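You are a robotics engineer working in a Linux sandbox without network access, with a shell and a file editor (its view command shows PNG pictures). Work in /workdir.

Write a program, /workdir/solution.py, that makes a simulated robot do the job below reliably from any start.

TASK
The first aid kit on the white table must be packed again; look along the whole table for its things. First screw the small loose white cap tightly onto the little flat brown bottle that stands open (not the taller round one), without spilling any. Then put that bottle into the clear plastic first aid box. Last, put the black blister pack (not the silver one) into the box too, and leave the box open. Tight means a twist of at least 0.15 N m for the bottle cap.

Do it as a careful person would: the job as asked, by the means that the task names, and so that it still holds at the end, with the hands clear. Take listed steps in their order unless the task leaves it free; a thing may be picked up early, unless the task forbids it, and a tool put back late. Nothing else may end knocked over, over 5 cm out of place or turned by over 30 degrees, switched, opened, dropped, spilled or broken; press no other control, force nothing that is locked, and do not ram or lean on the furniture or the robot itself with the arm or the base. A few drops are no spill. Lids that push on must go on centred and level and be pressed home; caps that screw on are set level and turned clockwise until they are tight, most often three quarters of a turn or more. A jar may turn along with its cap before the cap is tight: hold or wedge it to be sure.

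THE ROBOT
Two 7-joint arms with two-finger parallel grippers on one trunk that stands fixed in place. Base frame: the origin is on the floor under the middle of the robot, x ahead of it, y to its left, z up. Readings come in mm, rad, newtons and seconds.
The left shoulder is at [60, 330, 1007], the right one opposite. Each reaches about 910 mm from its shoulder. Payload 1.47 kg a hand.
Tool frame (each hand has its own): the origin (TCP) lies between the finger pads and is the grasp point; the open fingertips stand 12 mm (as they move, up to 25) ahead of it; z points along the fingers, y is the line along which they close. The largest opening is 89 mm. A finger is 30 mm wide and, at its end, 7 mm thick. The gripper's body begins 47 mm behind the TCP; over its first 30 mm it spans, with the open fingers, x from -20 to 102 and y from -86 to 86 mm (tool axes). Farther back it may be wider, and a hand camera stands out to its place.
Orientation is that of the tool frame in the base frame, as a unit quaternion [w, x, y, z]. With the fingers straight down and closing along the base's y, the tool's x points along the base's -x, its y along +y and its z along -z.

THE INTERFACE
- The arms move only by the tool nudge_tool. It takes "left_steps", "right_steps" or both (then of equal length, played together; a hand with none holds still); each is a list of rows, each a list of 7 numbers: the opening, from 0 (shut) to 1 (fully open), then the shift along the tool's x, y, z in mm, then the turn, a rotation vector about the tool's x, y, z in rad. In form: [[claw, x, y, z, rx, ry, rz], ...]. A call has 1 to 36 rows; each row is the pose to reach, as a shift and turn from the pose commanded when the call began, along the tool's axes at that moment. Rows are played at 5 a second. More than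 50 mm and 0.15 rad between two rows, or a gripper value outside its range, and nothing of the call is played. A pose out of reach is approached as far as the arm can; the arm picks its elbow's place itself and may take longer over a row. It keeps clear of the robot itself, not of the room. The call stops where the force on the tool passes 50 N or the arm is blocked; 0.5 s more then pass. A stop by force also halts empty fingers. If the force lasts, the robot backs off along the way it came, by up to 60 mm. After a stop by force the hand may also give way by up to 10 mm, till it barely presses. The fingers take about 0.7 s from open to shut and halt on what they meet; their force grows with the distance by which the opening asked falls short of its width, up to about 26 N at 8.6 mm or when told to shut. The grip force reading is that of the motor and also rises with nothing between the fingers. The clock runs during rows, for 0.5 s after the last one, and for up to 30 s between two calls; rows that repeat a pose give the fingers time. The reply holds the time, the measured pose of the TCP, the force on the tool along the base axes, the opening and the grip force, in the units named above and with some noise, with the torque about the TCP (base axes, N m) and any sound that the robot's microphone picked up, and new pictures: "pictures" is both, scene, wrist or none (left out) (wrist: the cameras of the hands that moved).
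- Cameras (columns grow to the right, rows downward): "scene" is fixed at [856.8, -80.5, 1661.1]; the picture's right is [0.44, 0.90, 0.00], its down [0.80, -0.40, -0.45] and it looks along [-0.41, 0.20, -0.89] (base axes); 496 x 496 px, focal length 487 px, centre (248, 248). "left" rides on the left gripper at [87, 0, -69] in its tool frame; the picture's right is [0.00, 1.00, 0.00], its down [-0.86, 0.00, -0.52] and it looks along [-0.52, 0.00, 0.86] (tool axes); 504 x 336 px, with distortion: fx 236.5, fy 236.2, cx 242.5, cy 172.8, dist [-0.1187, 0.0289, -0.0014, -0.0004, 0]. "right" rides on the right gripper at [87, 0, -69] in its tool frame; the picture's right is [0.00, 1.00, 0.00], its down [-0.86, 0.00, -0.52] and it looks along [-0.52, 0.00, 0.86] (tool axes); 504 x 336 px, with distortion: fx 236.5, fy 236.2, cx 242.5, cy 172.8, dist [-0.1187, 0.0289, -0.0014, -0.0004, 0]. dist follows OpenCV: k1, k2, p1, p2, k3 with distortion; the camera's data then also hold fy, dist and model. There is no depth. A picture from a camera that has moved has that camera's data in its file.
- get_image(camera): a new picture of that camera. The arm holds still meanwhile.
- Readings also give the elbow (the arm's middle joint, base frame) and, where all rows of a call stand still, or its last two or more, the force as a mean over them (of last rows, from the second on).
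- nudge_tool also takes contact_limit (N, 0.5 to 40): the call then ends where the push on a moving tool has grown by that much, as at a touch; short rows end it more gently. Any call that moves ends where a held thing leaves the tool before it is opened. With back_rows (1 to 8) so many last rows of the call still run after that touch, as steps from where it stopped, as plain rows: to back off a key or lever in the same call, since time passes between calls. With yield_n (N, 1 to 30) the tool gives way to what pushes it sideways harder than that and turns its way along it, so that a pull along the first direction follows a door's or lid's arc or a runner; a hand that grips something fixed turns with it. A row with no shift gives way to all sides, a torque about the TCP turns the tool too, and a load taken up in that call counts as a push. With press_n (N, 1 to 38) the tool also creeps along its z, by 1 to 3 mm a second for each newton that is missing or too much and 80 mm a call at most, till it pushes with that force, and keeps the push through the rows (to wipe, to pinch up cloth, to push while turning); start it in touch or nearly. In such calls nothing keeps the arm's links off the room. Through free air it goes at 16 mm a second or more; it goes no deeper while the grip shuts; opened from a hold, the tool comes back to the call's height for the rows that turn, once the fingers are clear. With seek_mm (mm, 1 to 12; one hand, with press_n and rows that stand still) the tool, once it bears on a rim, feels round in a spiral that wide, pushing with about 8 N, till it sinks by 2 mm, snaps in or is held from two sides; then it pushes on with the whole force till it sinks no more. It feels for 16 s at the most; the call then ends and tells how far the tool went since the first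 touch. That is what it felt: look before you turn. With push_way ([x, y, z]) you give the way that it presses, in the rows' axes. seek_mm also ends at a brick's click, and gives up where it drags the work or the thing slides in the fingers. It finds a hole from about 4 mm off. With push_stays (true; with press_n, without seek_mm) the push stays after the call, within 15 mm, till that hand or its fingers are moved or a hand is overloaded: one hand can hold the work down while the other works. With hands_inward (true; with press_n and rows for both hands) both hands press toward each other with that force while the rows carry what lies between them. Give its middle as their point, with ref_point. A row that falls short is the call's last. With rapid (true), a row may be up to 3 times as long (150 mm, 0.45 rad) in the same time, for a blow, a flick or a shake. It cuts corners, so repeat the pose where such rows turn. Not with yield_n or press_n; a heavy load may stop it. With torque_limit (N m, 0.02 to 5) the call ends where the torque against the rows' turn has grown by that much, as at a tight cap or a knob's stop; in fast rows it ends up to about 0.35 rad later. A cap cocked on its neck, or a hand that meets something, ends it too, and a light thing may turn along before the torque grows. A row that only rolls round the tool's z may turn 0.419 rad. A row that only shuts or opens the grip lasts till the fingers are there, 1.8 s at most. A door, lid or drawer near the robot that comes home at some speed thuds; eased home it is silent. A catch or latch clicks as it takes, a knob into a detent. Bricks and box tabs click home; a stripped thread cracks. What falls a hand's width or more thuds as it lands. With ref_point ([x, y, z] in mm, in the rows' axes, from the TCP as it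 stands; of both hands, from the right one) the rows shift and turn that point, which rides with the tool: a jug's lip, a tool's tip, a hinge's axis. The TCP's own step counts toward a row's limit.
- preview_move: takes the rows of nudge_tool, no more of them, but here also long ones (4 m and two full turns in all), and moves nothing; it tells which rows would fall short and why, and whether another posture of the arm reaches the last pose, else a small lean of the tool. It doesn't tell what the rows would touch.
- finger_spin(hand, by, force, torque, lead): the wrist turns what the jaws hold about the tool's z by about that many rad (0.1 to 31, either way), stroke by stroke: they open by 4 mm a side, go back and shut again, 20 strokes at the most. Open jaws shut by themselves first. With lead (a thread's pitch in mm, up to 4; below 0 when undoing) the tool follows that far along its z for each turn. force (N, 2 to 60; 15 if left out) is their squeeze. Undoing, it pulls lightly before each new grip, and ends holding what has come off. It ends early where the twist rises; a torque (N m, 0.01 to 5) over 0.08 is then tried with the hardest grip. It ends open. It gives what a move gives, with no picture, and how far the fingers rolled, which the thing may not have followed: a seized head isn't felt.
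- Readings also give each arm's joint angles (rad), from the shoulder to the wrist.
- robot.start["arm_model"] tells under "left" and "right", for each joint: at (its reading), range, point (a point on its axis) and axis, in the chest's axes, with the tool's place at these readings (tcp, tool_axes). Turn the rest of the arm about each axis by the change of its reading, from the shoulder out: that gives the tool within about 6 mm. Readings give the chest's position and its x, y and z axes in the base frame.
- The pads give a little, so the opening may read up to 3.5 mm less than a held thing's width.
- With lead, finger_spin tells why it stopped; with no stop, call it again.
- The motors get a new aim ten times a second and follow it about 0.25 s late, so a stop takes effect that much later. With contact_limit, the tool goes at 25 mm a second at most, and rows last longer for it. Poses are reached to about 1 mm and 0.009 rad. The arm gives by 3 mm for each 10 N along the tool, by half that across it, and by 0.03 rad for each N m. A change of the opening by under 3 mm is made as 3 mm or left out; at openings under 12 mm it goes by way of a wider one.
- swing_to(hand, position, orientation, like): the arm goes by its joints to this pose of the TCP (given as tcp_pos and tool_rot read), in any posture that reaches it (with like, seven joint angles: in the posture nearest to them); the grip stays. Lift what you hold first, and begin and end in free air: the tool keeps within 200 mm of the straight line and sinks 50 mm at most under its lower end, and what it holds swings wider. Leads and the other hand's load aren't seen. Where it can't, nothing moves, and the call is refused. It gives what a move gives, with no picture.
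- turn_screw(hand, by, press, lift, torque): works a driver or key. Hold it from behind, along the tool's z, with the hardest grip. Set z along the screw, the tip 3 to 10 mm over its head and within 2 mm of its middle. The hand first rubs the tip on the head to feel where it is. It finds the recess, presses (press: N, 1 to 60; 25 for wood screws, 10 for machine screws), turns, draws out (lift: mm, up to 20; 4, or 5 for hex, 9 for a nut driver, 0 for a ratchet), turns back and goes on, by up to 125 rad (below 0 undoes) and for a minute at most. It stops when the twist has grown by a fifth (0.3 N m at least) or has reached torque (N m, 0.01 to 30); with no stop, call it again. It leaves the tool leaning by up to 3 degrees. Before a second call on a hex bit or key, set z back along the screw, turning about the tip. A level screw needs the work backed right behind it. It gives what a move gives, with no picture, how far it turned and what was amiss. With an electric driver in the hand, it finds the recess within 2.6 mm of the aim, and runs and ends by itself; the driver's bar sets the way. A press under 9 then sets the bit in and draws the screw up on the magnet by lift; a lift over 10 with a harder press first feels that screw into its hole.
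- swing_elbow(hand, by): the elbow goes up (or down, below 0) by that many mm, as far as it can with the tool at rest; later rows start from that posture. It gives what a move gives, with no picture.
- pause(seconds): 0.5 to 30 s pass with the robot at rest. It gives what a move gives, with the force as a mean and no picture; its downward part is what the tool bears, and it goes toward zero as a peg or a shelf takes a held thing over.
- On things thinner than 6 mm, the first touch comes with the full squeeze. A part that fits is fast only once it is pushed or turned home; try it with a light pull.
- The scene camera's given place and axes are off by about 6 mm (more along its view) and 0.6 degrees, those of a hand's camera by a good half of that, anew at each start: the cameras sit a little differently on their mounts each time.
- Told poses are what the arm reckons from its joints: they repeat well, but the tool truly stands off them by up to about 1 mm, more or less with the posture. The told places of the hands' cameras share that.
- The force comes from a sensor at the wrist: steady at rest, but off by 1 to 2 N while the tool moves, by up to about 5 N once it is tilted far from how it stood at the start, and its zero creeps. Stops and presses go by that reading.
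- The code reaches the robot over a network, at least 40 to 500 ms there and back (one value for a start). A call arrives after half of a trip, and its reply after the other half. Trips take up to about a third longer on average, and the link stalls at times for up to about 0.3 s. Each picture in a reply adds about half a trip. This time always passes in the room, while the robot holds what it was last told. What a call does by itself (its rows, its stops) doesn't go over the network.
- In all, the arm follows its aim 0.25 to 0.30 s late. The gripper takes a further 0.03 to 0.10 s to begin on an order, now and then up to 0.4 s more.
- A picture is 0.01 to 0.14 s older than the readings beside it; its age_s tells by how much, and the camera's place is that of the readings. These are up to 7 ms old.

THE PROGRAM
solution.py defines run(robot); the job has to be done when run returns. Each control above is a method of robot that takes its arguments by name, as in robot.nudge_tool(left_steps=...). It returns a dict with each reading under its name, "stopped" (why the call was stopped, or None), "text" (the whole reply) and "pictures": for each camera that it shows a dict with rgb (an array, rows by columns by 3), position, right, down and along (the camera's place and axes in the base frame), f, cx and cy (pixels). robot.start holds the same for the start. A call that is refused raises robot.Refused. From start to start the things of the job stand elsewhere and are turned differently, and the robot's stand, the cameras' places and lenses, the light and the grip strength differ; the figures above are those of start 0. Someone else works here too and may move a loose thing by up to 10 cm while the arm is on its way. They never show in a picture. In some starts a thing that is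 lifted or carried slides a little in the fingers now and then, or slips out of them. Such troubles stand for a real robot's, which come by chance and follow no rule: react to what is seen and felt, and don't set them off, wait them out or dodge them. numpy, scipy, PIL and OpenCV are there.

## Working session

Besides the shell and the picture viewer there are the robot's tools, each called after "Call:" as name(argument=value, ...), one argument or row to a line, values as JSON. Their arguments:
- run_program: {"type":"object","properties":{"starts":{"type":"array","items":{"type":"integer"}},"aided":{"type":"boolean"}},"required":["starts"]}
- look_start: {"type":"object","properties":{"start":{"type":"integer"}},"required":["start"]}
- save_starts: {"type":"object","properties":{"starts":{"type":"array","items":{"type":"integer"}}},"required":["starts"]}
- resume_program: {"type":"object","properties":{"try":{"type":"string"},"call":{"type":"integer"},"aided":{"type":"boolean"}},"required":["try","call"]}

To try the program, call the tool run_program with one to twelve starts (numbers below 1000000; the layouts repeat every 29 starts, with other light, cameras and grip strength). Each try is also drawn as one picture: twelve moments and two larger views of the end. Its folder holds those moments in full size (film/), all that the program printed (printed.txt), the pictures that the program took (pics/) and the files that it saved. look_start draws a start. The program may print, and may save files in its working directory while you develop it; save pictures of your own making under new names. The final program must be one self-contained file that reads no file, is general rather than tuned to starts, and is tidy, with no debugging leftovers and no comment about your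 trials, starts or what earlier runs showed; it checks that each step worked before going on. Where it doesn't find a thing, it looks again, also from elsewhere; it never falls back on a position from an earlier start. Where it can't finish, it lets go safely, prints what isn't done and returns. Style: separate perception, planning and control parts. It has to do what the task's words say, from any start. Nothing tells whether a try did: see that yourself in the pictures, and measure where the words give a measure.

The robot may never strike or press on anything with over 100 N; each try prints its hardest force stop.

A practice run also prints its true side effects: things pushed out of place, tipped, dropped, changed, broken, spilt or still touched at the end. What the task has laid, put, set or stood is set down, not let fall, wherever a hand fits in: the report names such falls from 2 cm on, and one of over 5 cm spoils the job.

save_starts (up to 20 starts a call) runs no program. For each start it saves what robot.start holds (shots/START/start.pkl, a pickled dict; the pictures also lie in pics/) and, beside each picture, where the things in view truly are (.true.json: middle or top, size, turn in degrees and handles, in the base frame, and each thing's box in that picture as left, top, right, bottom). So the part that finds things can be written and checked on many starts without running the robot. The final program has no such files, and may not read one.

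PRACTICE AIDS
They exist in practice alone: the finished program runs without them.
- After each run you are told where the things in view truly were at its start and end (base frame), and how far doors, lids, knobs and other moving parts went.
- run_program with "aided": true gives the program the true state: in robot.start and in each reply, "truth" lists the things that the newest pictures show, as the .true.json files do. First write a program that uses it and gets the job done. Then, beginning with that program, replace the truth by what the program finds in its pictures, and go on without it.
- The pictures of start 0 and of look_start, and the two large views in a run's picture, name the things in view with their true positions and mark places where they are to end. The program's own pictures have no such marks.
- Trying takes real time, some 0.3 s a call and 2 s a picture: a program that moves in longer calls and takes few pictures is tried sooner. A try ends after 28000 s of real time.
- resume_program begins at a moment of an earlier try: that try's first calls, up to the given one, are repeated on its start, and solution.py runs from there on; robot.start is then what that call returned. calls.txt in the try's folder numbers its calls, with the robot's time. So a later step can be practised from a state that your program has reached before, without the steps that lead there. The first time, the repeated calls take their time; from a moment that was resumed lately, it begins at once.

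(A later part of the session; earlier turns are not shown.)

```bash
cd /workdir; cat dev/src/c_planning.py
```

```text
# ======================================================================================================
# Planning
# ======================================================================================================

def hand_blocks(opening):
    """The gripper as blocks in the tool frame, mirrored in y: lower corners and upper corners."""
    gap, tip = opening / 2, fingertip(opening)
    knuckle_back, knuckle_out = 61.5 + 0.23 * opening, 55.5 - 0.13 * opening
    links = [[-11, gap, tip - knuckle_back - 12, 11, gap + 16 + (knuckle_out - 16) * (part + 0.15),
              tip - 40 - (knuckle_back - 40) * part] for part in np.arange(6) / 6]
    blocks = np.array(links + [
        [-16, gap, tip - 12, 16, gap + 9, tip],                     # fingertip
        [-16, gap, -45, 16, gap + 16, tip - 7],                     # finger
        [-29, 0, -100, 29, 54, -45],                                # body
        [-40, 0, -160, 40, 54, -100],
        [-48, 0, -280, 48, 52, -160],                               # wrist
        [-58, 0, -121, 0, 19, -81],                                 # block on the back
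        [30, 0, -130, 90, 12, -90],                                 # camera and its bracket
        [76, 0, -100, 114, 20, -66]], float)
    return blocks[:, :3], blocks[:, 3:]


def hand_corners(opening):
    low, high = hand_blocks(opening)
    return np.array([(x, side * b[1], z) for a, b in zip(low, high)
                     for x, side, z in product((a[0], b[0]), (-1, 1), (a[2], b[2]))])


def hand_gaps(pose, opening, cloud, most=30.0):
    """Each obstacle point's distance from the gripper, capped at `most`."""
    local = (cloud - pose.position) @ pose.axes
    local[:, 1] = np.abs(local[:, 1])
    gaps = np.full(len(cloud), float(most))
    for low, high in zip(*hand_blocks(opening)):
        outside = np.maximum(np.maximum(low - local, local - high), 0)
        gaps = np.minimum(gaps, np.sqrt(np.einsum("ij,ij->i", outside, outside)))
    return gaps


def clearance(pose, opening, cloud, most=30.0):
    near = np.linalg.norm(cloud - pose.point((20, 0, -100)), axis=1) < 190 + most
    return float(hand_gaps(pose, opening, cloud[near], most).min(initial=most))


def column(place, local, top, bottom=0.0):
    return np.vstack([place.points(local, h) for h in np.linspace(bottom, top, int((top - bottom) / 14) + 2)])


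def solid(kind, place):
    """A thing's surface as obstacle points."""
    if kind == "bottle":
        return np.vstack([column(place, outline(BOTTLE_HALF), BOTTLE_SHOULDER),
                          column(place, ring(CAP_RADIUS, 10), BOTTLE_HEIGHT + 4, BOTTLE_SHOULDER)])
    if kind == "cap":
        return column(place, ring(CAP_RADIUS, 10), CAP_HEIGHT)
    if kind == "pack":
        return place.points(outline(PACK_HALF), PACK_HEIGHT)
    walls = [place.points(outline(half), height) for half, height in
             zip(np.linspace(FLOOR_HALF, MOUTH_HALF, 5), np.linspace(FLOOR_HEIGHT, RIM_HEIGHT, 5))]
    return np.vstack(walls + [column(place, outline(RIM_HALF), RIM_HEIGHT, RIM_HEIGHT - 8),
                              place.points(outline(LID_HALF), LID_HEIGHT)])


@dataclass
class World:
    """What is known of the table."""
    places: dict = field(default_factory=dict)
    seen_at: list = field(default_factory=list)                                # spots known to be table
    clutter: np.ndarray = field(default_factory=lambda: np.zeros((0, 2)))      # spots where other things lie
    contents: np.ndarray = field(default_factory=lambda: np.zeros((0, 2)))     # taken spots of the box's floor

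    def note(self, kind, place):
        self.places[kind] = place
        self.seen_at += list(place.points(outline(LID_HALF, 300))[:, :2]) if kind == "box" else [place.xy]

    def obstacles(self, *ignored):
        clouds = [solid(kind, place) for kind, place in self.places.items() if kind not in ignored]
        return np.vstack(clouds + [column(Place(np.zeros(2)), self.contents, FLOOR_HEIGHT + 40, FLOOR_HEIGHT + 12)])

    def clutter_cloud(self):
        return column(Place(np.zeros(2)), self.clutter, 42.0, 14.0)

    def footprints(self, *ignored):
        """A search tree over everything that takes up room on the table."""
        return cKDTree(np.vstack([self.obstacles(*ignored)[:, :2], self.clutter]))

    def beyond(self, xy):
        """How far a spot lies outside the part of the table that is known to be there, from the things on it."""
        return float(np.max(np.r_[0, np.min(self.seen_at, axis=0) - xy, xy - np.max(self.seen_at, axis=0)]))

    def in_box(self, xy):
        return bool(np.all(np.abs(self.places["box"].local(xy)) < MOUTH_HALF))

    def side_limit(self):
        """How far left the arm may go: the wall is some way beyond anything that lies on the table."""
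        return max(FREE_Y, max(xy[1] for xy in self.seen_at) + 80) if self.seen_at else FREE_Y


class Arm:
    """An arm's kinematics, and the postures that the robot's own controller will pass through."""
    LINK_RADII = np.array([0, 0, 75, 100, 70, 70, 55])

    def __init__(self, start, side):
        model, chest, frame = start["arm_model"][side], start["chest position"], np.array(start["chest axes"])
        self.side, self.sign = side, (1 if side == "left" else -1)
        self.zero, self.limits = np.array(model["at"]), np.array(model["range"])
        self.pivots = np.array(model["point"]) @ frame + chest
        self.spins = np.array(model["axis"]) @ frame
        self.spins /= np.linalg.norm(self.spins, axis=1, keepdims=True)
        self.tcp, self.tool = np.array(model["tcp"]) @ frame + chest, (np.array(model["tool_axes"]) @ frame).T
        self.base = self.pivots[0, :2]

    def azimuth(self, xy):
        return float(np.arctan2(*(xy[:2] - self.base)[::-1]))

    def forward(self, joints):
        """The TCP, the tool's axes, and each joint's pivot and axis."""
        rotation, shift, pivots, spins = np.eye(3), np.zeros(3), [], []
        for pivot, spin, angle in zip(self.pivots, self.spins, joints - self.zero):
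            pivots.append(rotation @ pivot + shift)
            spins.append(rotation @ spin)
            rotation = rotation @ cv2.Rodrigues(spin * angle)[0]
            shift = pivots[-1] - rotation @ pivot
        return rotation @ self.tcp + shift, rotation @ self.tool, np.array(pivots), np.array(spins)

    def solve(self, joints, pose, free=(0, 1, 2, 3, 4, 5, 6), rounds=6):
        """The least joint motion that brings the tool to a pose; None if it does not get there."""
        joints, free = np.array(joints, float), list(free)
        for _ in range(rounds):
            tcp, axes, pivots, spins = self.forward(joints)
            error = np.r_[pose.position - tcp, 300 * cv2.Rodrigues(pose.axes @ axes.T)[0].ravel()]
            if np.linalg.norm(error) < 1.0:
                return joints
            jacobian = np.r_[np.cross(spins, tcp - pivots).T, 300 * spins.T][:, free]
            change = jacobian.T @ np.linalg.solve(jacobian @ jacobian.T + 30 * np.eye(6), error)
            joints[free] += change * min(1.0, 0.3 / np.abs(change).max())
        return None

    def posture(self, pose):
        """The plain elbow-up posture for a pose."""
        azimuth = self.azimuth(pose.position)
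        seed = [-self.sign * azimuth, 0.3, 0, 1.8, 0, 1.0, self.sign * (pose.yaw - azimuth)]
        return self.solve(seed, pose, free=(0, 1, 3, 4, 5, 6), rounds=40)

    def at_ease(self, joints, side_limit):
        """Away from the joints' stops, from a straight elbow or wrist (where the elbow swings out) and the wall."""
        if joints is None or np.any(joints < self.limits[:, 0] + 0.12) or np.any(joints > self.limits[:, 1] - 0.12):
            return False
        reach_left = (self.forward(joints)[2][:, 1] + self.LINK_RADII).max()
        return joints[3] > 0.66 and joints[5] > 0.27 and reach_left < side_limit

    def follow(self, joints, route, side_limit):
        """The posture after going through a route's poses in straight lines; None if it is awkward anywhere."""
        for start, end in zip(route, route[1:]):
            for pose in start.towards(end, 40, 0.2):
                joints = self.solve(joints, pose)
                if not self.at_ease(joints, side_limit):
                    return None
        return joints

    def entry(self, pose):
        """The pose high up and well within reach from which the hand comes down to a pose."""
        out = pose.position[:2] - self.base
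        xy = self.base + out * np.clip(np.linalg.norm(out), 440, 580) / np.linalg.norm(out)
        return pose._replace(position=np.array([xy[0], min(xy[1], FREE_Y - 200), SWING_Z]))

    def can_do(self, route, side_limit, opening=FULL_OPENING):
        """Whether the arm can swing to a route's entry and then follow the route."""
        route = [self.entry(route[0])] + route
        corners = hand_corners(opening)
        if any(pose.point(corners)[:, 1].max() > side_limit for pose in route):
            return False
        joints = self.posture(route[0])
        return self.at_ease(joints, side_limit) and self.follow(joints, route, side_limit) is not None


class Grip(NamedTuple):
    """A way of taking a thing from above."""
    kind: str
    opening: float          # on the way down
    width: float            # on the thing
    tip_height: float       # of the fingers' lowest corner over the thing's foot
    top: float              # of the thing
    tilts: tuple            # degrees, the best first
    sides: int              # directions from which the thing can be taken; 0 for any
    by_corner: bool = False

    def pose(self, place, yaw, tilt):
        """Leaning pads take the thing near their lower corner."""
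        back = FINGER_HALF if self.by_corner else 8.0 * np.sign(tilt)
        height = self.tip_height + (FINGER_HALF - back) * np.sin(tilt)
        return Pose(np.zeros(3), yaw, tilt).with_point_at(
            (-back, 0, fingertip(self.width)), at_height(place.xy, place.z + height))

    def yaws(self, place):
        count = self.sides or 24
        return place.yaw + np.arange(count) * 2 * np.pi / count


NECK_GRIP = Grip("bottle", 48, 2 * NECK_RADIUS, BOTTLE_HEIGHT - 11, BOTTLE_HEIGHT, (0, 12, 22, 32), 0)
TOP_GRIP = Grip("bottle", 48, 2 * CAP_RADIUS, BOTTLE_HEIGHT - 11, BOTTLE_HEIGHT + 4, (0, 12, 22), 0)
BODY_GRIP = Grip("bottle", 56, 2 * BOTTLE_HALF[1], 42, BOTTLE_HEIGHT + 4, (0, 12, 22, 30), 2)
CAP_GRIP = Grip("cap", 48, 2 * CAP_RADIUS, 2, CAP_HEIGHT, (0, 12, 22), 0)
# Upright fingertips ride up over the pack's domes; the corners of leaning pads reach down to its card.
PACK_GRIP = Grip("pack", 78, 2 * np.mean(PACK_HALF), 0, PACK_HEIGHT, (33, 27, 40), 4, by_corner=True)
DRAG_GRIP = Grip("pack", 24, 24, PACK_HEIGHT, PACK_HEIGHT, (0, 12, 22), 0)      # the fingertips press on it

PERIOD = {"bottle": np.pi, "pack": np.pi / 2, "box": np.pi, "cap": 1e-6}     # turns after which a thing looks alike


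def over(pose, opening, height=CLEAR_Z):
    """The pose straight above, with the hand's lowest point at a given height."""
    return pose.raised(height - pose.point(hand_corners(opening))[:, 2].min())


class Plan(NamedTuple):
    """How a hand takes a thing and where it goes with it."""
    side: str
    grip: Grip
    place: Place            # of the thing
    grasp: Pose
    lift: float = 0.0
    onward: tuple = ()      # poses after the lift; at the last one the thing stands at its goal
    goal: Place = None

    def approach(self):
        """The poses from which the hand looks on its way in: well clear, and just short of the thing."""
        return [over(self.grasp, self.grip.opening),
                over(self.grasp, self.grip.opening, self.place.z + self.grip.top + 9)]

    def route(self):
        route = [self.approach()[0], self.grasp, self.grasp.raised(self.lift), *self.onward]
        return route + [over(route[-1], self.grip.opening)] if self.goal else route

    def adjusted(self, place):
        """The same plan for a slightly different place of the thing."""
        turn = wrap(place.yaw - self.place.yaw, PERIOD[self.grip.kind])
        xy = place.xy + turned(self.grasp.position[:2] - self.place.xy, turn)
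        grasp = Pose(np.r_[xy, self.grasp.position[2]], self.grasp.yaw + turn, self.grasp.tilt)
        return self._replace(place=self.place._replace(xy=place.xy, yaw=self.place.yaw + turn), grasp=grasp)


class Berth(NamedTuple):
    """A place for the pack in the box, with the hand's pose there and the room round both."""
    goal: Place
    release: Pose
    room: float = 0.0

    def gaps(self, cloud):
        """Each obstacle point's distance from the opened hand or from the pack's way down."""
        beside = np.maximum(np.abs(self.goal.local(cloud)) - max(PACK_HALF), 0)
        return np.minimum(hand_gaps(self.release, PACK_GRIP.width + 10, cloud), np.linalg.norm(beside, axis=1))

    def merit(self, room):
        """Room counts up to a point; a hand that leans as it did on taking the pack lays it down flat."""
        return np.minimum(room, 8) + room / 10 + 5 * self.release.tilt


class HoldPlan(Plan):
    """The left hand's hold on the bottle: from the side and leaning, to leave the neck free for the right hand."""

    @classmethod
    def at(cls, place):
        position = at_height(place.xy + 25 * heading(place.yaw), place.z + 51)
        return cls("left", BODY_GRIP, place, Pose(position, place.yaw, rad(-45)))

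    def approach(self):
        return [self.grasp.shifted(-back * self.grasp.axes[:, 2]) for back in (110, 50)]


HOLD_YAW = rad(120)
STROKE = (HOLD_YAW - rad(140), HOLD_YAW - rad(220))      # the right hand's yaws that keep it clear of the left


def cap_pose(xy, height, yaw=STROKE[0]):
    """The right hand's pose with the foot of the held cap at a height over the table."""
    return CAP_GRIP.pose(Place(xy, z=TABLE_Z + height), yaw, 0.0)


class Planner:
    """Chooses grasps, places and routes that the arms can follow without touching anything."""

    def __init__(self, arms, world):
        self.arms, self.world = arms, world

    def _first_doable(self, rated):
        """The cheapest of (cost, plan) pairs that its arm can carry out."""
        for _, plan in sorted(rated, key=lambda pair: pair[0])[:300]:
            if self.arms[plan.side].can_do(plan.route(), self.world.side_limit(), plan.grip.opening):
                return plan
        return None

    def _grasps(self, grip, sides, place=None, least_room=5, also=np.zeros((0, 3))):
        """(cost, plan) for each way of taking a thing that touches nothing else."""
        place, rated = place or self.world.places[grip.kind], []
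        obstacles, clutter = np.vstack([self.world.obstacles(grip.kind), also]), self.world.clutter_cloud()
        for side, (rank, tilt), yaw in product(sides, enumerate(grip.tilts), grip.yaws(place)):
            arm = self.arms[side]
            azimuth, reach = arm.azimuth(place.xy), distance(place.xy, arm.base)
            twist = wrap(yaw - azimuth)
            grasp = grip.pose(place, azimuth + twist, rad(tilt))
            room = clearance(grasp, grip.opening, obstacles)
            if room > least_room and reach - 300 * np.sin(rad(tilt)) * np.cos(twist) < 740:
                cost = (8 * rank + 3 * abs(twist) + reach / 20 - min(room, 20)
                        - clearance(grasp, grip.opening, clutter, 10))
                rated.append((cost, Plan(side, grip, place, grasp)))
        return rated

    def _free_spots(self, near, room, kind, step=15):
        """Spots of bare table with this much room round them, the nearest first."""
        spots = np.array(list(product(np.arange(-300, 301, step), repeat=2))) + near
        spots = spots[self.world.footprints(kind).query(spots)[0] > room]
        return sorted((spot for spot in spots if self.world.beyond(spot) < 45),
                      key=lambda spot: distance(spot, near) + self.world.beyond(spot))

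    def is_station(self, place):
        """Whether both hands can work on the bottle at this place."""
        hold, limit = HoldPlan.at(place), self.world.side_limit()
        others = np.vstack([self.world.obstacles("bottle"), self.world.clutter_cloud()])
        strokes = [cap_pose(place.xy, BOTTLE_HEIGHT + 40)] + [cap_pose(place.xy, 76, yaw) for yaw in STROKE]
        return (abs(place.yaw - HOLD_YAW) < rad(8) and clearance(hold.grasp, hold.grip.opening, others) > 10
                and self.arms["left"].can_do(hold.route(), limit) and self.arms["right"].can_do(strokes, limit))

    def station(self):
        """A place for the bottle where it can be held and capped, with room to pick up the cap."""
        between_hands = (self.arms["left"].base + self.arms["right"].base) / 2 + (510, -20)
        for spot in self._free_spots(between_hands, 55, "bottle")[:200]:
            place = Place(spot, HOLD_YAW)
            cap = self.world.places["cap"].xy
            beside_hold = min(distance(spot + k * heading(HOLD_YAW), cap) for k in (0, 70, 140))
            if beside_hold > 105 and self.is_station(place):
                return place
        return None

    def _low_way(self, kind, goal, room):
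        """Corners of the shortest way over bare table to a goal (none if it is straight); None without a way."""
        start, taken = self.world.places[kind].xy, self.world.footprints(kind)
        room = min(room, taken.query(start)[0] - 2)

        def free(a, b):
            return taken.query(np.linspace(a, b, 40))[0].min() >= room

        if free(start, goal):
            return []
        corners = [spot for spot in self._free_spots((start + goal) / 2, room, kind)
                   if free(start, spot) and free(spot, goal)]
        return [min(corners, key=lambda spot: distance(start, spot) + distance(spot, goal))] if corners else None

    def _carrying(self, grasps, goal, lift, corners=()):
        """The grasps extended to (cost, plan) pairs that set the thing down, as it stood, at a goal."""
        rated, obstacles = [], self.world.obstacles(grasps[0][1].grip.kind) if grasps else None
        for cost, plan in grasps:
            grip, period = plan.grip, PERIOD[plan.grip.kind]
            least = wrap(goal.yaw - plan.place.yaw, period)
            for turn in (least, least - np.copysign(period, least)):
                release = grip.pose(goal, plan.grasp.yaw + turn, plan.grasp.tilt)
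                way = [grip.pose(Place(xy), plan.grasp.yaw + turn / 2, plan.grasp.tilt) for xy in corners] + [release]
                room = min(clearance(pose, grip.width + 10, obstacles) for pose in way)
                if room > 4:
                    onward = (*(pose.raised(lift) for pose in way), release)
                    rated.append((cost + 4 * abs(turn) - min(room, 15), plan._replace(lift=lift, onward=onward, goal=goal)))
        return rated

    def shift(self, grip, goal):
        """Move a thing across the table: just over it where the way is free, else over what lies between."""
        corners = self._low_way(grip.kind, goal.xy, 40)
        lift = RIM_HEIGHT + 12 if corners is None else 5.0
        return self._first_doable(self._carrying(self._grasps(grip, self.arms), goal, lift, corners or ()))

    def nearer_spot(self, kind, side):
        """A roomy spot where a thing is within easy reach of a hand."""
        base = self.arms[side].base
        out = self.world.places[kind].xy - base
        spots = self._free_spots(base + out * min(1, 560 / np.linalg.norm(out)), 90, kind)
        spots = [spot for spot in spots if distance(spot, self.world.places[kind].xy) > 30]
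        return Place(spots[0], self.world.places[kind].yaw) if spots else None

    def fetch_cap(self, hold):
        """The right hand takes the cap, upright, and brings it over the held bottle."""
        holder = hold.grasp.point(np.vstack([hand_corners(hold.grip.width), at_height(ring(45), -70)]))
        above = cap_pose(hold.place.xy, BOTTLE_HEIGHT + 35)
        lift = BOTTLE_HEIGHT + 35
        return self._first_doable([(cost + 6 * abs(plan.grasp.yaw - above.yaw), plan._replace(lift=lift, onward=(above,)))
                                   for cost, plan in self._grasps(CAP_GRIP._replace(tilts=(0,)), ["right"], also=holder)])

    def _floor_places(self, half, obstacles):
        """(room, place) for each place on the box's floor where a thing fits, square with the walls."""
        box, taken = self.world.places["box"], cKDTree(obstacles[:, :2])
        footprint = np.array(list(product(*(np.linspace(-h, h, 9) for h in half))))
        spots = box.points(list(product(*(np.arange(-h + 20, h - 19, 3) for h in FLOOR_HALF))))[:, :2]
        places = [Place(xy, wrap(box.yaw, np.pi) + turn, box.z + FLOOR_HEIGHT)
                  for xy in spots for turn in (0, np.pi / 2, -np.pi / 2)]
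        rooms = [taken.query(place.points(footprint)[:, :2])[0].min() for place in places]
        return [(room, place) for room, place in zip(rooms, places) if room > 4]

    def _in_box(self, *ignored):
        obstacles = self.world.obstacles(*ignored)
        return obstacles[np.all(np.abs(self.world.places["box"].local(obstacles)) < LID_HALF, axis=1)]

    def _berths(self):
        """The pack's berths, the best first."""
        obstacles, berths = self._in_box("pack"), []
        for _, goal in self._floor_places((max(PACK_HALF),) * 2, obstacles):
            for tilt in (0, 12, 22, 28):
                berth = Berth(goal, PACK_GRIP.pose(goal, goal.yaw, rad(tilt)))
                room = berth.gaps(obstacles).min()
                if room < 1:
                    break
                berths.append(berth._replace(room=room))
        return sorted(berths, key=lambda berth: -berth.merit(berth.room))

    def stow_bottle(self):
        """The left hand stands the bottle by a wall of the box, where it leaves the most room for the pack."""
        snug = [(room, goal) for room, goal in self._floor_places(BOTTLE_HALF, self._in_box("bottle"))
                if room < 8 and goal.yaw > -1]
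        if not snug:
            return None
        rooms, goals = zip(*snug)
        clouds = np.array([solid("bottle", goal) for goal in goals])
        spared = np.zeros(len(goals))
        for berth in self._berths()[:300]:
            unsure = np.flatnonzero((spared < berth.merit(berth.room))
                                    & (np.linalg.norm(clouds.mean(axis=1)[:, :2] - berth.goal.xy, axis=1) > 60))
            gaps = berth.gaps(clouds[unsure].reshape(-1, 3)).reshape(len(unsure), clouds.shape[1]).min(axis=1)
            spared[unsure] = np.maximum(spared[unsure], berth.merit(np.minimum(gaps, berth.room)))
        grasps = self._grasps(TOP_GRIP, ["left"])
        plans = (self._first_doable(self._carrying(grasps, goals[index], RIM_HEIGHT + 12))
                 for index in np.argsort(-np.minimum(spared - 1, rooms) - spared / 10)[:12])
        return next(filter(None, plans), None)

    def stow_pack(self):
        """The left hand takes the pack, carries it over the rim and the bottle, and lays it on the box's floor."""
        grip, lift = PACK_GRIP, FLOOR_HEIGHT + TOP_GRIP.top + 24
        grasps, best_by_tilt = self._grasps(grip, ["left"]), {}
        for berth in self._berths() if grasps else ():
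            best_by_tilt.setdefault(berth.release.tilt, berth)
        for goal, release, _ in best_by_tilt.values():
            rated = []
            for cost, plan in grasps:       # The hand stands up before it turns, to keep the wrist off the wall.
                upright = grip.pose(plan.place, plan.grasp.yaw, 0.0).raised(lift)
                inboard = upright.shifted([0, min(0, FREE_Y - 150 - upright.position[1]), 0])
                onward = (inboard, inboard._replace(yaw=release.yaw), release.raised(lift - FLOOR_HEIGHT), release)
                rated.append((cost + 2 * abs(plan.grasp.yaw - release.yaw), plan._replace(lift=lift, onward=onward, goal=goal)))
            plan = self._first_doable(rated)
            if plan:
                return plan
        return None

    def drag_pack(self):
        """Slide the pack under the fingertips to the nearest place where the left hand can pinch it with ease."""
        start, presses = self.world.places["pack"], self._grasps(DRAG_GRIP, self.arms)
        for spot, turn in product(self._free_spots(start.xy, 55, "pack", step=25)[1:], rad([0, 25, -25])):
            goal = Place(spot, start.yaw + turn)
            if self._first_doable(self._grasps(PACK_GRIP._replace(tilts=(33,)), ["left"], goal, least_room=18)):
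                corners = self._low_way("pack", spot, 52)
                plan = None if corners is None else self._first_doable(self._carrying(presses, goal, 0.0, corners))
                if plan:
                    return plan
        return None
```

```bash
cd /workdir; cat dev/src/d_control.py dev/src/y_truth.py dev/src/z_dev.py
```

```text
# ======================================================================================================
# Control
# ======================================================================================================

class Setback(Exception):
    """A step did not work, and is to be tried again from a fresh look."""


class Link:
    """The robot's controls, with the newest readings."""

    def __init__(self, robot):
        self.robot, self.readings = robot, dict(robot.start)

    def call(self, control, **arguments):
        try:
            reply = getattr(self.robot, control)(**arguments)
        except self.robot.Refused as refusal:
            raise Setback(f"{control} was refused: {refusal}") from refusal
        self.readings.update(reply)
        return reply


class Hand:
    """Moves and feels with one hand."""
    MOST_ROWS = 36

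    def __init__(self, link, arm):
        self.link, self.arm, self.side = link, arm, arm.side
        self.opening = FULL_OPENING                 # as asked for
        self.yaw = np.pi                            # tells which whole turn the wrist is in
        self.way_out = []                           # poses that lead back to free air

    def _read(self, name):
        return np.array(self.link.readings[f"{self.side}_{name}"])

    @property
    def axes(self):
        return Rotation.from_quat(np.roll(self._read("tool_rot"), -1)).as_matrix()

    @property
    def pose(self):
        axes = self.axes
        yaw = self.yaw + wrap(np.arctan2(axes[0, 1], -axes[1, 1]) - self.yaw)
        return Pose(self._read("tcp_pos"), yaw, np.arctan2(axes[2, 0], -axes[2, 2]))

    @property
    def width(self):
        return float(self._read("gripper_width"))

    @property
    def twist(self):
        """The torque against a clockwise turn about the vertical."""
        return float(self._read("torque")[2])

    def holds(self, width, tolerance=4.0):
        return abs(self.width - width) < tolerance and self._read("gripper_force") > 6

    def _play(self, poses, **options):
        """Go through poses as rows; tells why the robot stopped early, if it did."""
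        for first in range(0, len(poses), self.MOST_ROWS):
            here, axes, part = self.pose, self.axes, poses[first:first + self.MOST_ROWS]
            rows = [[self.opening / FULL_OPENING, *(pose.position - here.position) @ axes,
                     *Rotation.from_matrix(axes.T @ pose.axes).as_rotvec()] for pose in part]
            reply = self.link.call("nudge_tool", pictures="none", **options,
                                   **{f"{self.side}_steps": np.array(rows).tolist()})
            self.yaw = (here.yaw + part[-1].yaw) / 2
            if reply["stopped"]:
                return reply["stopped"]
        return None

    def try_move(self, target, step=45.0, turn=0.13, **options):
        poses = self.pose.towards(target, step, turn) + [target]
        while len(poses) > 20 and abs(poses[-1].yaw - self.pose.yaw) > 2.4:      # a row turns by under half a turn
            stop, poses = self._play(poses[:16], **options), poses[16:]
            if stop:
                return stop
        return self._play(poses, **options)

    def move(self, target, **options):
        stop = self.try_move(target, **options)
        if stop or distance(self.pose.position, target.position) > 8:
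            raise Setback(f"the {self.side} hand did not get through: {stop or 'out of reach'}")

    def feel_down(self, depth, force=3.0):
        """Sink slowly until the hand or what it holds touches; tells whether it did."""
        return self.try_move(self.pose.raised(-depth), step=1.0, contact_limit=force) is not None

    def set_fingers(self, opening, pose=None):
        self.opening = float(np.clip(opening, 0, FULL_OPENING))
        pose = pose or self.pose
        return self._play([pose] * 4)

    def seek(self, radius):
        """Press lightly and feel round until what is held sinks into place."""
        self._play([self.pose] * 3, press_n=6, seek_mm=radius)

    def swing(self, pose):
        joints = self.arm.posture(pose)
        if joints is None:
            raise Setback(f"the {self.side} arm has no posture for a pose")
        orientation = np.roll(Rotation.from_matrix(pose.axes).as_quat(), 1)
        reply = self.link.call("swing_to", hand=self.side, position=pose.position.tolist(),
                               orientation=orientation.tolist(), like=joints.tolist())
        self.yaw = pose.yaw
        if reply["stopped"]:
            raise Setback(f"the {self.side} arm's swing was stopped: {reply['stopped']}")

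    def withdraw(self):
        """Go back up to free air."""
        if self.pose.position[2] < SWING_Z - 30:
            if not self.way_out and over(self.pose, self.width).position[2] > self.pose.position[2] + 5:
                self.way_out = [over(self.pose, self.width)]
            while self.way_out:
                self.move(self.way_out.pop(0))
            self.move(self.arm.entry(self.pose))
        self.way_out = []

    def travel(self, pose, opening=None):
        """Go to a pose by way of free air, arriving in the plain posture."""
        self.withdraw()
        self.swing(self.arm.entry(pose))
        self.opening = self.opening if opening is None else opening
        self.move(pose)

    def park(self):
        rest = Pose(np.array([430.0, self.arm.base[1] - 10 * self.arm.sign, SWING_Z + 40]), 0.0, 0.0)
        if distance(self.pose.position, rest.position) > 10:
            self.withdraw()
            self.swing(rest)

    def pinch(self, grasp, grip):
        """Take a thin thing by its edges, with both fingertips pressed on the table so that they cannot ride over it."""
        self.move(over(grasp, self.opening, TABLE_Z + 6), step=5, contact_limit=5)
        if not self.feel_down(12, force=2.5):
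            raise Setback("the fingertips found no table")
        table = self.pose.point(hand_corners(self.width))[:, 2].min()
        for opening, press in ((grip.width + 9, 0.5), (grip.width + 9, 2.5), (grip.width - 7, 2.5)):
            pose = over(grasp, max(opening, grip.width), table - press)
            for _ in range(3):          # Rubbing on the table can be taken for a lost hold, which ends the call.
                if self.set_fingers(opening, pose) is None:
                    break
        self.try_move(over(grasp, self.width, table + 0.5))

    def drag(self, way):
        """Press lightly on what lies under the fingertips and slide it along a way."""
        if not self.feel_down(16, force=2.5):
            raise Setback("the fingertips found nothing to press on")
        for pose in way:
            pose = pose.raised(self.pose.position[2] - pose.position[2])
            self.try_move(pose, step=6, turn=0.04, press_n=4)

    def set_down(self, release, grip):
        """Lower what is held until it bears, and let go."""
        if self.pose.position[2] < release.position[2] + 12 or not self.try_move(release.raised(10), step=5, contact_limit=5):
            if not self.feel_down(self.pose.position[2] - release.position[2] + 8):
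                raise Setback(f"the {grip.kind} found nothing to stand on")
        self.set_fingers(self.width + 10, self.pose.raised(0.5))


class Eyes:
    """Development stand-in that reads the truth."""
    NAMES={'bottle':'antiseptic bottle','cap':'bottle cap','pack':'blister pack','box':'first aid box'}
    def __init__(s,link): s.link=link
    def view(s,hand): return s.link.call('get_image',camera=hand.side)['truth']
    def scene_view(s): return s.link.call('get_image',camera='scene')['truth']
    def find(s,kind,views,world,near=None,radius=0):
        for v in views[::-1]:
            for t in v:
                if t['name']==s.NAMES[kind] and (kind!='pack' or t['centre'][1]>-150):
                    note('find',kind,t['centre'],t.get('yaw'),t.get('tilt'))
                    return Place(np.array(t['centre'][:2]),rad(t.get('yaw',0)))
    def contents(s,views,box):
        g=lambda c,h:np.array(list(product(np.linspace(-h[0],h[0],int(h[0]/3)),np.linspace(-h[1],h[1],int(h[1]/3)))))+c
        return box.points(np.vstack([g((-47,-81),(13,21)),g((-42,6),(14,35)),g((0,80),(55,16))]))[:,:2]
    def clutter(s,views,world):
        return world.places['box'].points(outline((35,21))+(44,-163))[:,:2]
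    def aim_cap(s,view,place):
        p=s.find('bottle',[view],None); c=s.find('cap',[view],None)
        if p and c: return p.xy-(c.xy-np.array(s.link.readings['right_tcp_pos'][:2]))


# ---------------- development overlay ----------------
import pickle, time, traceback
LOG=[]; SHOTS=[]; T0=time.time()
def _f(x): return np.round(np.array(x,float),1).tolist()
_call=Link.call
def call(self,control,**a):
    import sys
    st=[]; f=sys._getframe(1)
    while f:
        if f.f_code.co_name not in('_play','try_move','run','call','<module>','_run') and f.f_code.co_filename==call.__code__.co_filename: st.append(f.f_code.co_name)
        f=f.f_back
    tag='/'.join(st[::-1]); r=_call(self,control,**a); R=self.readings
    if r.get('truth') is not None:
        self.truth=r['truth']
    if control=='get_image':
        c=a['camera']; SHOTS.append(dict(tag=tag,cam=c,pic=r['pictures'][c],truth=r.get('truth'),n=len(LOG)+1,
            **{k:R.get(c+'_'+k) for k in('tcp_pos','tool_rot','gripper_width')})); LOG.append(f"{len(LOG)+1} {tag} pic {c}")
    else:
        h=a.get('hand') or ('left' if 'left_steps' in a else 'right'); g=lambda k:R[h+'_'+k]
        A=Rotation.from_quat(np.roll(g('tool_rot'),-1)).as_matrix()
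        LOG.append(f"{len(LOG)+1} {R['t']} {h[0]} {tag} {g('tcp_pos')} y{np.degrees(np.arctan2(A[0,1],-A[1,1])):.0f} t{np.degrees(np.arctan2(A[2,0],-A[2,2])):.0f} F{g('force')} Tz{g('torque')[2]} w{g('gripper_width')}/{g('gripper_force')} q{_f(g('joint angles'))} e{g('elbow')[1]:.0f} {(r['stopped'] or '')[22:95]} {[l for l in r['text'].splitlines() if 'sound' in l or 'heard' in l] or ''}".replace(', ',','))
    return r
Link.call=call
def note(*a): LOG.append(f"   # "+' '.join(str(x) for x in a)) if False else NOTES.append((len(LOG),' '.join(str(x) for x in a)))
NOTES=[]
_run=run
def run(robot):
    try: _run(robot)
    except Exception as e:
        print('FAILED',repr(e)[:200]); note(traceback.format_exc())
    finally:
        out=[]
        for i,l in enumerate(['start']+LOG):
            out.append(l); out+=['    # '+t for n,t in NOTES if n==i]
        open('log.txt','w').write('\n'.join(out)+'\n')
        pickle.dump(dict(shots=SHOTS,start={k:v for k,v in robot.start.items()}),open('shots.pkl','wb'))
```

```bash
cd /workdir; cat dev/src/e_task.py; cat dev/x1.py; cat dev/plancheck.py; cat dev/cam.py; ls runs
```

```text
# ======================================================================================================
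# The job
# ======================================================================================================

NAMES = {"bottle": "flat brown bottle", "cap": "white cap", "pack": "black blister pack", "box": "first aid box"}
TIGHT_TWIST = 0.15
AIMED_TWIST = 0.23


class Job:
    def __init__(self, robot):
        self.link = Link(robot)
        arms = {side: Arm(robot.start, side) for side in ("left", "right")}
        self.hands = {side: Hand(self.link, arm) for side, arm in arms.items()}
        self.left, self.right = self.hands["left"], self.hands["right"]
        self.world = World()
        self.planner = Planner(arms, self.world)
        self.eyes = Eyes(self.link)
        self.carried = {}           # side: the grip in which that hand has something off the table

    # ---- looking ----

    def look_from(self, hand, xy, height=1000.0):
        pose = Pose(at_height(xy, height), 0.0, rad(25))
        hand.withdraw()
        hand.swing(pose)
        if hand.opening < FULL_OPENING:
            hand.set_fingers(FULL_OPENING)
        return self.eyes.view(hand)

    def survey(self, *kinds):
        """Find things anywhere on the table, looking from more places until all are found."""
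        views, wanted = [self.eyes.scene_view()], list(kinds)
        stops = ([("left", (560, 250)), ("right", (560, -200)), ("left", (700, 200)), ("right", (700, -160))],
                 [("left", (470, 290)), ("right", (470, -130)), ("right", (560, -420), 1100), ("right", (690, -420), 1100)])
        for round_ in stops:
            for side, *where in round_:
                views.append(self.look_from(self.hands[side], *where))
            for kind in list(wanted):
                place = self.eyes.find(kind, views, self.world)
                if place:
                    self.world.note(kind, place)
                    wanted.remove(kind)
            if not wanted:
                break
        for hand in self.hands.values():
            hand.park()
        if wanted:
            raise Setback("the " + " and the ".join(NAMES[kind] for kind in wanted) + " could not be found")
        return views

    def look_again(self, hand, kind, radius=130.0):
        """Find a thing near its last known place in a new picture of a hand's camera."""
        place = self.eyes.find(kind, [self.eyes.view(hand)], self.world, self.world.places[kind], radius)
        if place:
            self.world.note(kind, place)
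        return place

    def inspect_box(self):
        """Measure the box and map what lies in it."""
        self.right.park()
        box = self.world.places["box"]
        views = [self.look_from(self.left, box.xy + (-30, shift), 950) for shift in (-30, 30)]
        box = self.eyes.find("box", views, self.world, box, 130.0)
        if box is None:
            raise Setback("the box is not where it was")
        self.world.note("box", box)
        self.world.contents = self.eyes.contents(views, box)

    # ---- taking and putting ----

    def reach(self, make_plan):
        """Bring the fingers round a thing, looking on the way; a thing that has moved is planned for anew."""
        for _ in range(4):
            plan = make_plan()
            if plan is None:
                return None
            hand, kind = self.hands[plan.side], plan.grip.kind
            for other in self.hands.values():
                if other is not hand and other.opening > 0:
                    other.park()
            hand.travel(plan.approach()[0], plan.grip.opening)
            for stage in range(2):
                if stage:
                    hand.move(plan.approach()[stage], step=20)
                hand.way_out = [plan.approach()[0]]
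                place = self.look_again(hand, kind)
                if place is None and stage:
                    hand.move(plan.approach()[0])
                    place = self.look_again(hand, kind)
                if place is None:
                    hand.withdraw()
                    place = self.look_again(hand, kind)
                    if place is None:
                        raise Setback(f"the {NAMES[kind]} is not where it was")
                    break
                if distance(place.xy, plan.place.xy) > 12 or abs(wrap(place.yaw - plan.place.yaw, PERIOD[kind])) > rad(12):
                    break
                plan = plan.adjusted(place)
            else:
                hand.move(plan.approach()[1])
                return plan
        raise Setback(f"the {NAMES[kind]} does not stay in place")

    def close_on(self, plan):
        hand, grip = self.hands[plan.side], plan.grip
        if grip.by_corner:
            hand.pinch(plan.grasp, grip)
        else:
            hand.move(plan.grasp, step=4, contact_limit=4)
            hand.set_fingers(grip.width + 8, plan.grasp)
            hand.set_fingers(0, plan.grasp)
        if not hand.holds(grip.width, 5.0):
            hand.set_fingers(grip.opening, hand.pose.raised(1))
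            raise Setback(f"the fingers did not close on the {NAMES[grip.kind]}")

    def carry(self, plan, poses, step):
        hand = self.hands[plan.side]
        self.carried[plan.side], hand.way_out = plan.grip, []
        for pose in poses:
            stop = hand.try_move(pose, step=step, turn=step / 170)
            if not hand.holds(plan.grip.width, 5.0):
                del self.carried[plan.side]
                raise Setback(f"the {NAMES[plan.grip.kind]} slipped out of the fingers")
            if stop:
                hand.move(pose, step=step, turn=step / 170)

    def transfer(self, make_plan, step=20.0):
        """Take a thing and set it down at its goal; tells whether there was a way to."""
        plan = self.reach(make_plan)
        if plan is None:
            return False
        hand = self.hands[plan.side]
        self.close_on(plan)
        self.carry(plan, [plan.grasp.raised(plan.lift), *plan.onward[:-1]], step)
        hand.set_down(plan.onward[-1], plan.grip)
        del self.carried[plan.side]
        self.world.note(plan.grip.kind, plan.goal)
        hand.move(over(hand.pose, hand.width), step=20)
        return True

    def bring_nearer(self, grip, side):
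        goal = self.planner.nearer_spot(grip.kind, side)
        if goal is None or not self.transfer(lambda: self.planner.shift(grip, goal), step=12):
            raise Setback(f"there is no room to take the {NAMES[grip.kind]}")

    # ---- capping the bottle ----

    def bottle_place(self):
        place = self.world.places["bottle"]
        return place._replace(yaw=HOLD_YAW + wrap(place.yaw - HOLD_YAW, np.pi))

    def plan_hold(self):
        return HoldPlan.at(self.bottle_place()) if self.planner.is_station(self.bottle_place()) else None

    def hold_bottle(self):
        """Stand the bottle where both hands can work on it, and hold it there with the left hand."""
        for _ in range(3):
            goal = self.planner.station()
            if goal is None or not self.transfer(lambda: self.planner.shift(NECK_GRIP, goal), step=11):
                raise Setback("there is no way to bring the bottle between the hands")
            hold = self.reach(self.plan_hold)
            if hold:
                self.close_on(hold)
                return hold
        raise Setback("the bottle does not stay between the hands")

    def seat_cap(self, plan, hold):
        """Set the held cap on the neck; gives the hand's pose with the cap sunk over it."""
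        hand, neck = self.right, hold.place.xy
        rim = plan.grasp.position[2] + BOTTLE_HEIGHT
        for radius in (4, 6, 8):
            self.carry(plan, [cap_pose(neck, BOTTLE_HEIGHT + 35)], 20)
            aim = self.eyes.aim_cap(self.eyes.view(hand), hold.place)
            if aim is None:
                break
            hand.move(cap_pose(aim, BOTTLE_HEIGHT + 10), step=5, contact_limit=4)
            hand.feel_down(24)
            touch = hand.pose.position[2]
            if touch > rim - CAP_SEAT_DEPTH + 2:
                hand.seek(radius)
            height = hand.pose.position[2]
            sunk = touch - height > CAP_SEAT_DEPTH - 2 or abs(rim - CAP_SEAT_DEPTH - height) < 2
            if sunk and abs(rim - CAP_SEAT_DEPTH - height) < 7 and hand.holds(CAP_GRIP.width):
                return hand.pose._replace(yaw=STROKE[0], tilt=0.0)
            hand.move(hand.pose.raised(12), step=4)
        raise Setback("the cap did not go onto the neck")

    def screw_cap(self, seat):
        """Turn the seated cap clockwise, stroke by stroke, until the wrist feels that it is tight."""
        hand, done, best, slack = self.right, 0.0, 0.0, self.right.twist

        def pose(yaw):
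            return seat._replace(yaw=yaw).raised(-THREAD_PITCH * (done + STROKE[0] - yaw) / (2 * np.pi))

        for stroke in range(12):
            if stroke:
                hand.set_fingers(CAP_GRIP.width + 11)
                hand.move(pose(STROKE[0]))
                slack = hand.twist
                hand.set_fingers(0, pose(STROKE[0]))
                if not hand.holds(CAP_GRIP.width) or not self.left.holds(BODY_GRIP.width):
                    raise Setback("the cap or the bottle is no longer in the fingers")
            if best < 0.06:
                hand.try_move(pose(STROKE[1]), torque_limit=0.08)
            while best < AIMED_TWIST and hand.pose.yaw > STROKE[1] + rad(3):
                hand.try_move(pose(hand.pose.yaw - rad(4)))
                best = max(best, hand.twist - slack)
            done += STROKE[0] - hand.pose.yaw
            if best >= AIMED_TWIST or (best > TIGHT_TWIST + 0.03 and STROKE[0] - hand.pose.yaw > rad(60)):
                break
        return best, done

    def cap_bottle(self):
        hold = self.hold_bottle()
        plan = self.reach(lambda: self.planner.fetch_cap(hold))
        if plan is None:
            self.let_go()
            self.bring_nearer(CAP_GRIP, "right")
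            raise Setback("the cap had to be moved within reach")
        self.close_on(plan)
        self.carry(plan, [plan.grasp.raised(plan.lift)], 20)
        seat = self.seat_cap(plan, hold)
        del self.carried["right"]
        twist, angle = self.screw_cap(seat)
        self.right.set_fingers(CAP_GRIP.opening)
        if twist < TIGHT_TWIST:
            raise Setback("the cap does not get tight")
        print(f"The cap is tight: {twist:.2f} N m after {np.degrees(angle):.0f} degrees.")
        del self.world.places["cap"]
        self.right.park()
        self.left.set_fingers(BODY_GRIP.opening)

    # ---- packing ----

    def stow_bottle(self):
        self.inspect_box()
        if not self.transfer(self.planner.stow_bottle):
            self.bring_nearer(TOP_GRIP, "left")
            raise Setback("the bottle had to be moved within reach")
        self.eyes.view(self.left)

    def stow_pack(self):
        self.inspect_box()
        for _ in range(4):
            if self.transfer(self.planner.stow_pack):
                self.eyes.view(self.left)
                return
            plan = self.reach(self.planner.drag_pack)
            if plan is None:
                break
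            hand = self.hands[plan.side]
            hand.drag(plan.onward)
            hand.move(over(hand.pose, hand.width), step=20)
            self.world.note("pack", plan.goal)
            self.look_again(hand, "pack")
        raise Setback("there is no way to take the pack")

    # ---- the whole ----

    def let_go(self):
        """Put down whatever is carried, open both hands and take them away."""
        for hand in (self.right, self.left):
            if hand.opening < hand.width:
                hand.set_fingers(hand.width + 20)
            hand.park()

    def run(self):
        views = self.survey("box", "bottle", "cap", "pack")
        self.world.clutter = self.eyes.clutter(views, self.world)
        self.cap_bottle()
        self.stow_bottle()
        self.stow_pack()
        self.inspect_box()
        self.left.park()


def run(robot):
    Job(robot).run()
def experiment(robot):
    J=Job(robot); J.survey("box","bottle","cap","pack"); del J.world.places['cap']; L=J.left; P=J.planner
    J.world.contents=J.eyes.contents(None,J.world.places['box'])
    def tr(): return [t for t in J.link.truth if t['name']=='blister pack' and t['centre'][1]>-150][0]
    for rep in range(7):
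        try:
            plan=J.reach(lambda:P._first_doable([(c,p._replace(lift=60)) for c,p in P._grasps(PACK_GRIP,['left'])]))
            if plan is None: print('no plan'); break
            J.close_on(plan); out=[f'{rep} t{np.degrees(plan.grasp.tilt):.0f} w{L.width}/{L._read("gripper_force")}']; g=plan.grasp
            def st(tag):
                t=tr(); ok=L.holds(61.5,5); out.append(f"{tag}:{t['centre'][2]-L.pose.position[2]:.0f}/{t['tilt']}" if ok else tag+' LOST'); return ok
            steps=[('u',g.raised(20)),('u',g.raised(40))]+[('wait',None)]*2+[('m',g.raised(40-25*(k%2==0))) for k in range(10)]
            for tag,p in steps:
                L.try_move(p,step=20) if p else J.link.call('pause',seconds=3)
                if not st(tag): break
            else: L.set_down(g,PACK_GRIP)
            print(*(out if len(out)<8 else out[:5]+out[-2:]),len(out)); L.set_fingers(78); L.move(over(L.pose,78)); J.look_again(L,'pack')
        except Setback as e: print(e)
import sys,time; sys.path[:0]=['/tmp','/workdir/dev']
from sol import *
import cam
D=np.degrees
def desc(p): return None if p is None else f"{p.side[0]} y{D(p.grasp.yaw):.0f} t{D(p.grasp.tilt):.0f}"+(f" ->y{D(p.onward[-1].yaw):.0f} t{D(p.onward[-1].tilt):.0f}" if p.onward else '')
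def world(i):
    T=cam.truth(i); w=World(); e=Eyes(None)
    for k in('box','bottle','pack','cap'):
        p=e.find(k,[[t for t in T if 'centre' in t]],w)
        if p is None and k=='cap': p=Place(w.places['box'].xy+(-126,-321))
        w.note(k,p)
    w.clutter=e.clutter(None,w); return w,e
if __name__=='__main__':
  for i in map(int,sys.argv[1:]) if sys.argv[1:] else range(29):
    t0=time.time(); S=cam.start(i); arms={s:Arm(S,s) for s in('left','right')}; w,e=world(i); P=Planner(arms,w); box=w.places['box']
    st=P.station(); out=[str(i),str(box.xy),'W',str(st and st.xy.round())]
    if st:
        out+=['|',desc(P.shift(NECK_GRIP,st))]; w.note('bottle',st); out+=['| cap',desc(P.fetch_cap(HoldPlan.at(st)))]; del w.places['cap']
        w.contents=e.contents(None,box); p=P.stow_bottle(); out+=['| B',desc(p)]
        if p:
            out+=[box.local(p.goal.xy).round(),round(clearance(p.onward[-1],33,w.obstacles('bottle')))]; w.note('bottle',p.goal); p=P.stow_pack()
            if not p:
                q=P.drag_pack(); out+=['| DRAG',desc(q)]
                if q: out+=[box.local(q.place.xy).round(),box.local(q.goal.xy).round()]; w.note('pack',q.goal); p=P.stow_pack()
            out+=['| P',desc(p)]
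            if p: out+=[round(clearance(p.grasp,78,w.obstacles('pack'))),box.local(p.goal.xy).round(),round(clearance(p.onward[-1],71,w.obstacles('pack')))]
    print(*out,'%.1fs'%(time.time()-t0),flush=True)
import numpy as np, cv2, pickle, json
class Cam:
    def __init__(s,p):
        s.rgb=p.get('rgb'); s.o=np.array(p['position'],float)
        R=np.array([p['right'],p['down'],p['along']],float).T
        u,_,vt=np.linalg.svd(R); s.R=u@vt
        s.K=np.array([[p['f'],0,p['cx']],[0,p.get('fy',p['f']),p['cy']],[0,0,1.]])
        s.d=np.array(p.get('dist',[0]*5),float); s.p=p
    def proj(s,P):
        P=np.asarray(P,float); c=(P-s.o)@s.R
        x=c[...,0]/c[...,2]; y=c[...,1]/c[...,2]; r2=x*x+y*y
        k1,k2,p1,p2,k3=s.d; g=1+k1*r2+k2*r2**2+k3*r2**3
        xd=x*g+2*p1*x*y+p2*(r2+2*x*x); yd=y*g+p1*(r2+2*y*y)+2*p2*x*y
        return np.stack([s.K[0,0]*xd+s.K[0,2],s.K[1,1]*yd+s.K[1,2]],-1)
    def ray(s,uv):
        uv=np.asarray(uv,float).reshape(-1,1,2)
        n=cv2.undistortPointsIter(uv,s.K,s.d,None,None,(3,50,1e-9)).reshape(-1,2)
        return np.c_[n,np.ones(len(n))]@s.R.T
    def at(s,uv,z):
        r=s.ray(uv); return s.o+r*((z-s.o[2])/r[:,2])[:,None]
    def ortho(s,x0,x1,y0,y1,z,res=1.):
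        X,Y=np.meshgrid(np.arange(x0,x1,res),np.arange(y0,y1,res),indexing='ij')
        uv=s.proj(np.stack([X,Y,np.full_like(X,z)],-1)).astype(np.float32)
        return cv2.remap(s.rgb,uv[...,0],uv[...,1],cv2.INTER_CUBIC)
def start(i): return pickle.load(open(f'/workdir/shots/{i}/start.pkl','rb'))
def truth(i):
    th={}
    for c in ['scene','left','right']:
        for t in json.load(open(f'/workdir/shots/{i}/pics/000_{c}.true.json'))['things']:
            th[(t['name'],tuple(t['centre']))]=t
    return list(th.values())
def load(path):
    p=json.load(open(path[:-4]+'.json')); p['rgb']=cv2.imread(path)[...,::-1].copy(); return Cam(p)
003_start0
004_start0
005_start0
006_start6
007_start6
008_start6
009_start6
010_start6
011_start6
012_start6
013_start6
014_start6
015_start6
016_start6
017_start4
018_start4
019_start4
020_start23
021_start0
021_start4
022_start1
022_start10
022_start16
022_start2
022_start20
022_start21
022_start23
022_start28
022_start3
022_start5
022_start8
022_start9
023_start2
024_start2
025_start2
026_start1
026_start3
026_start4
```

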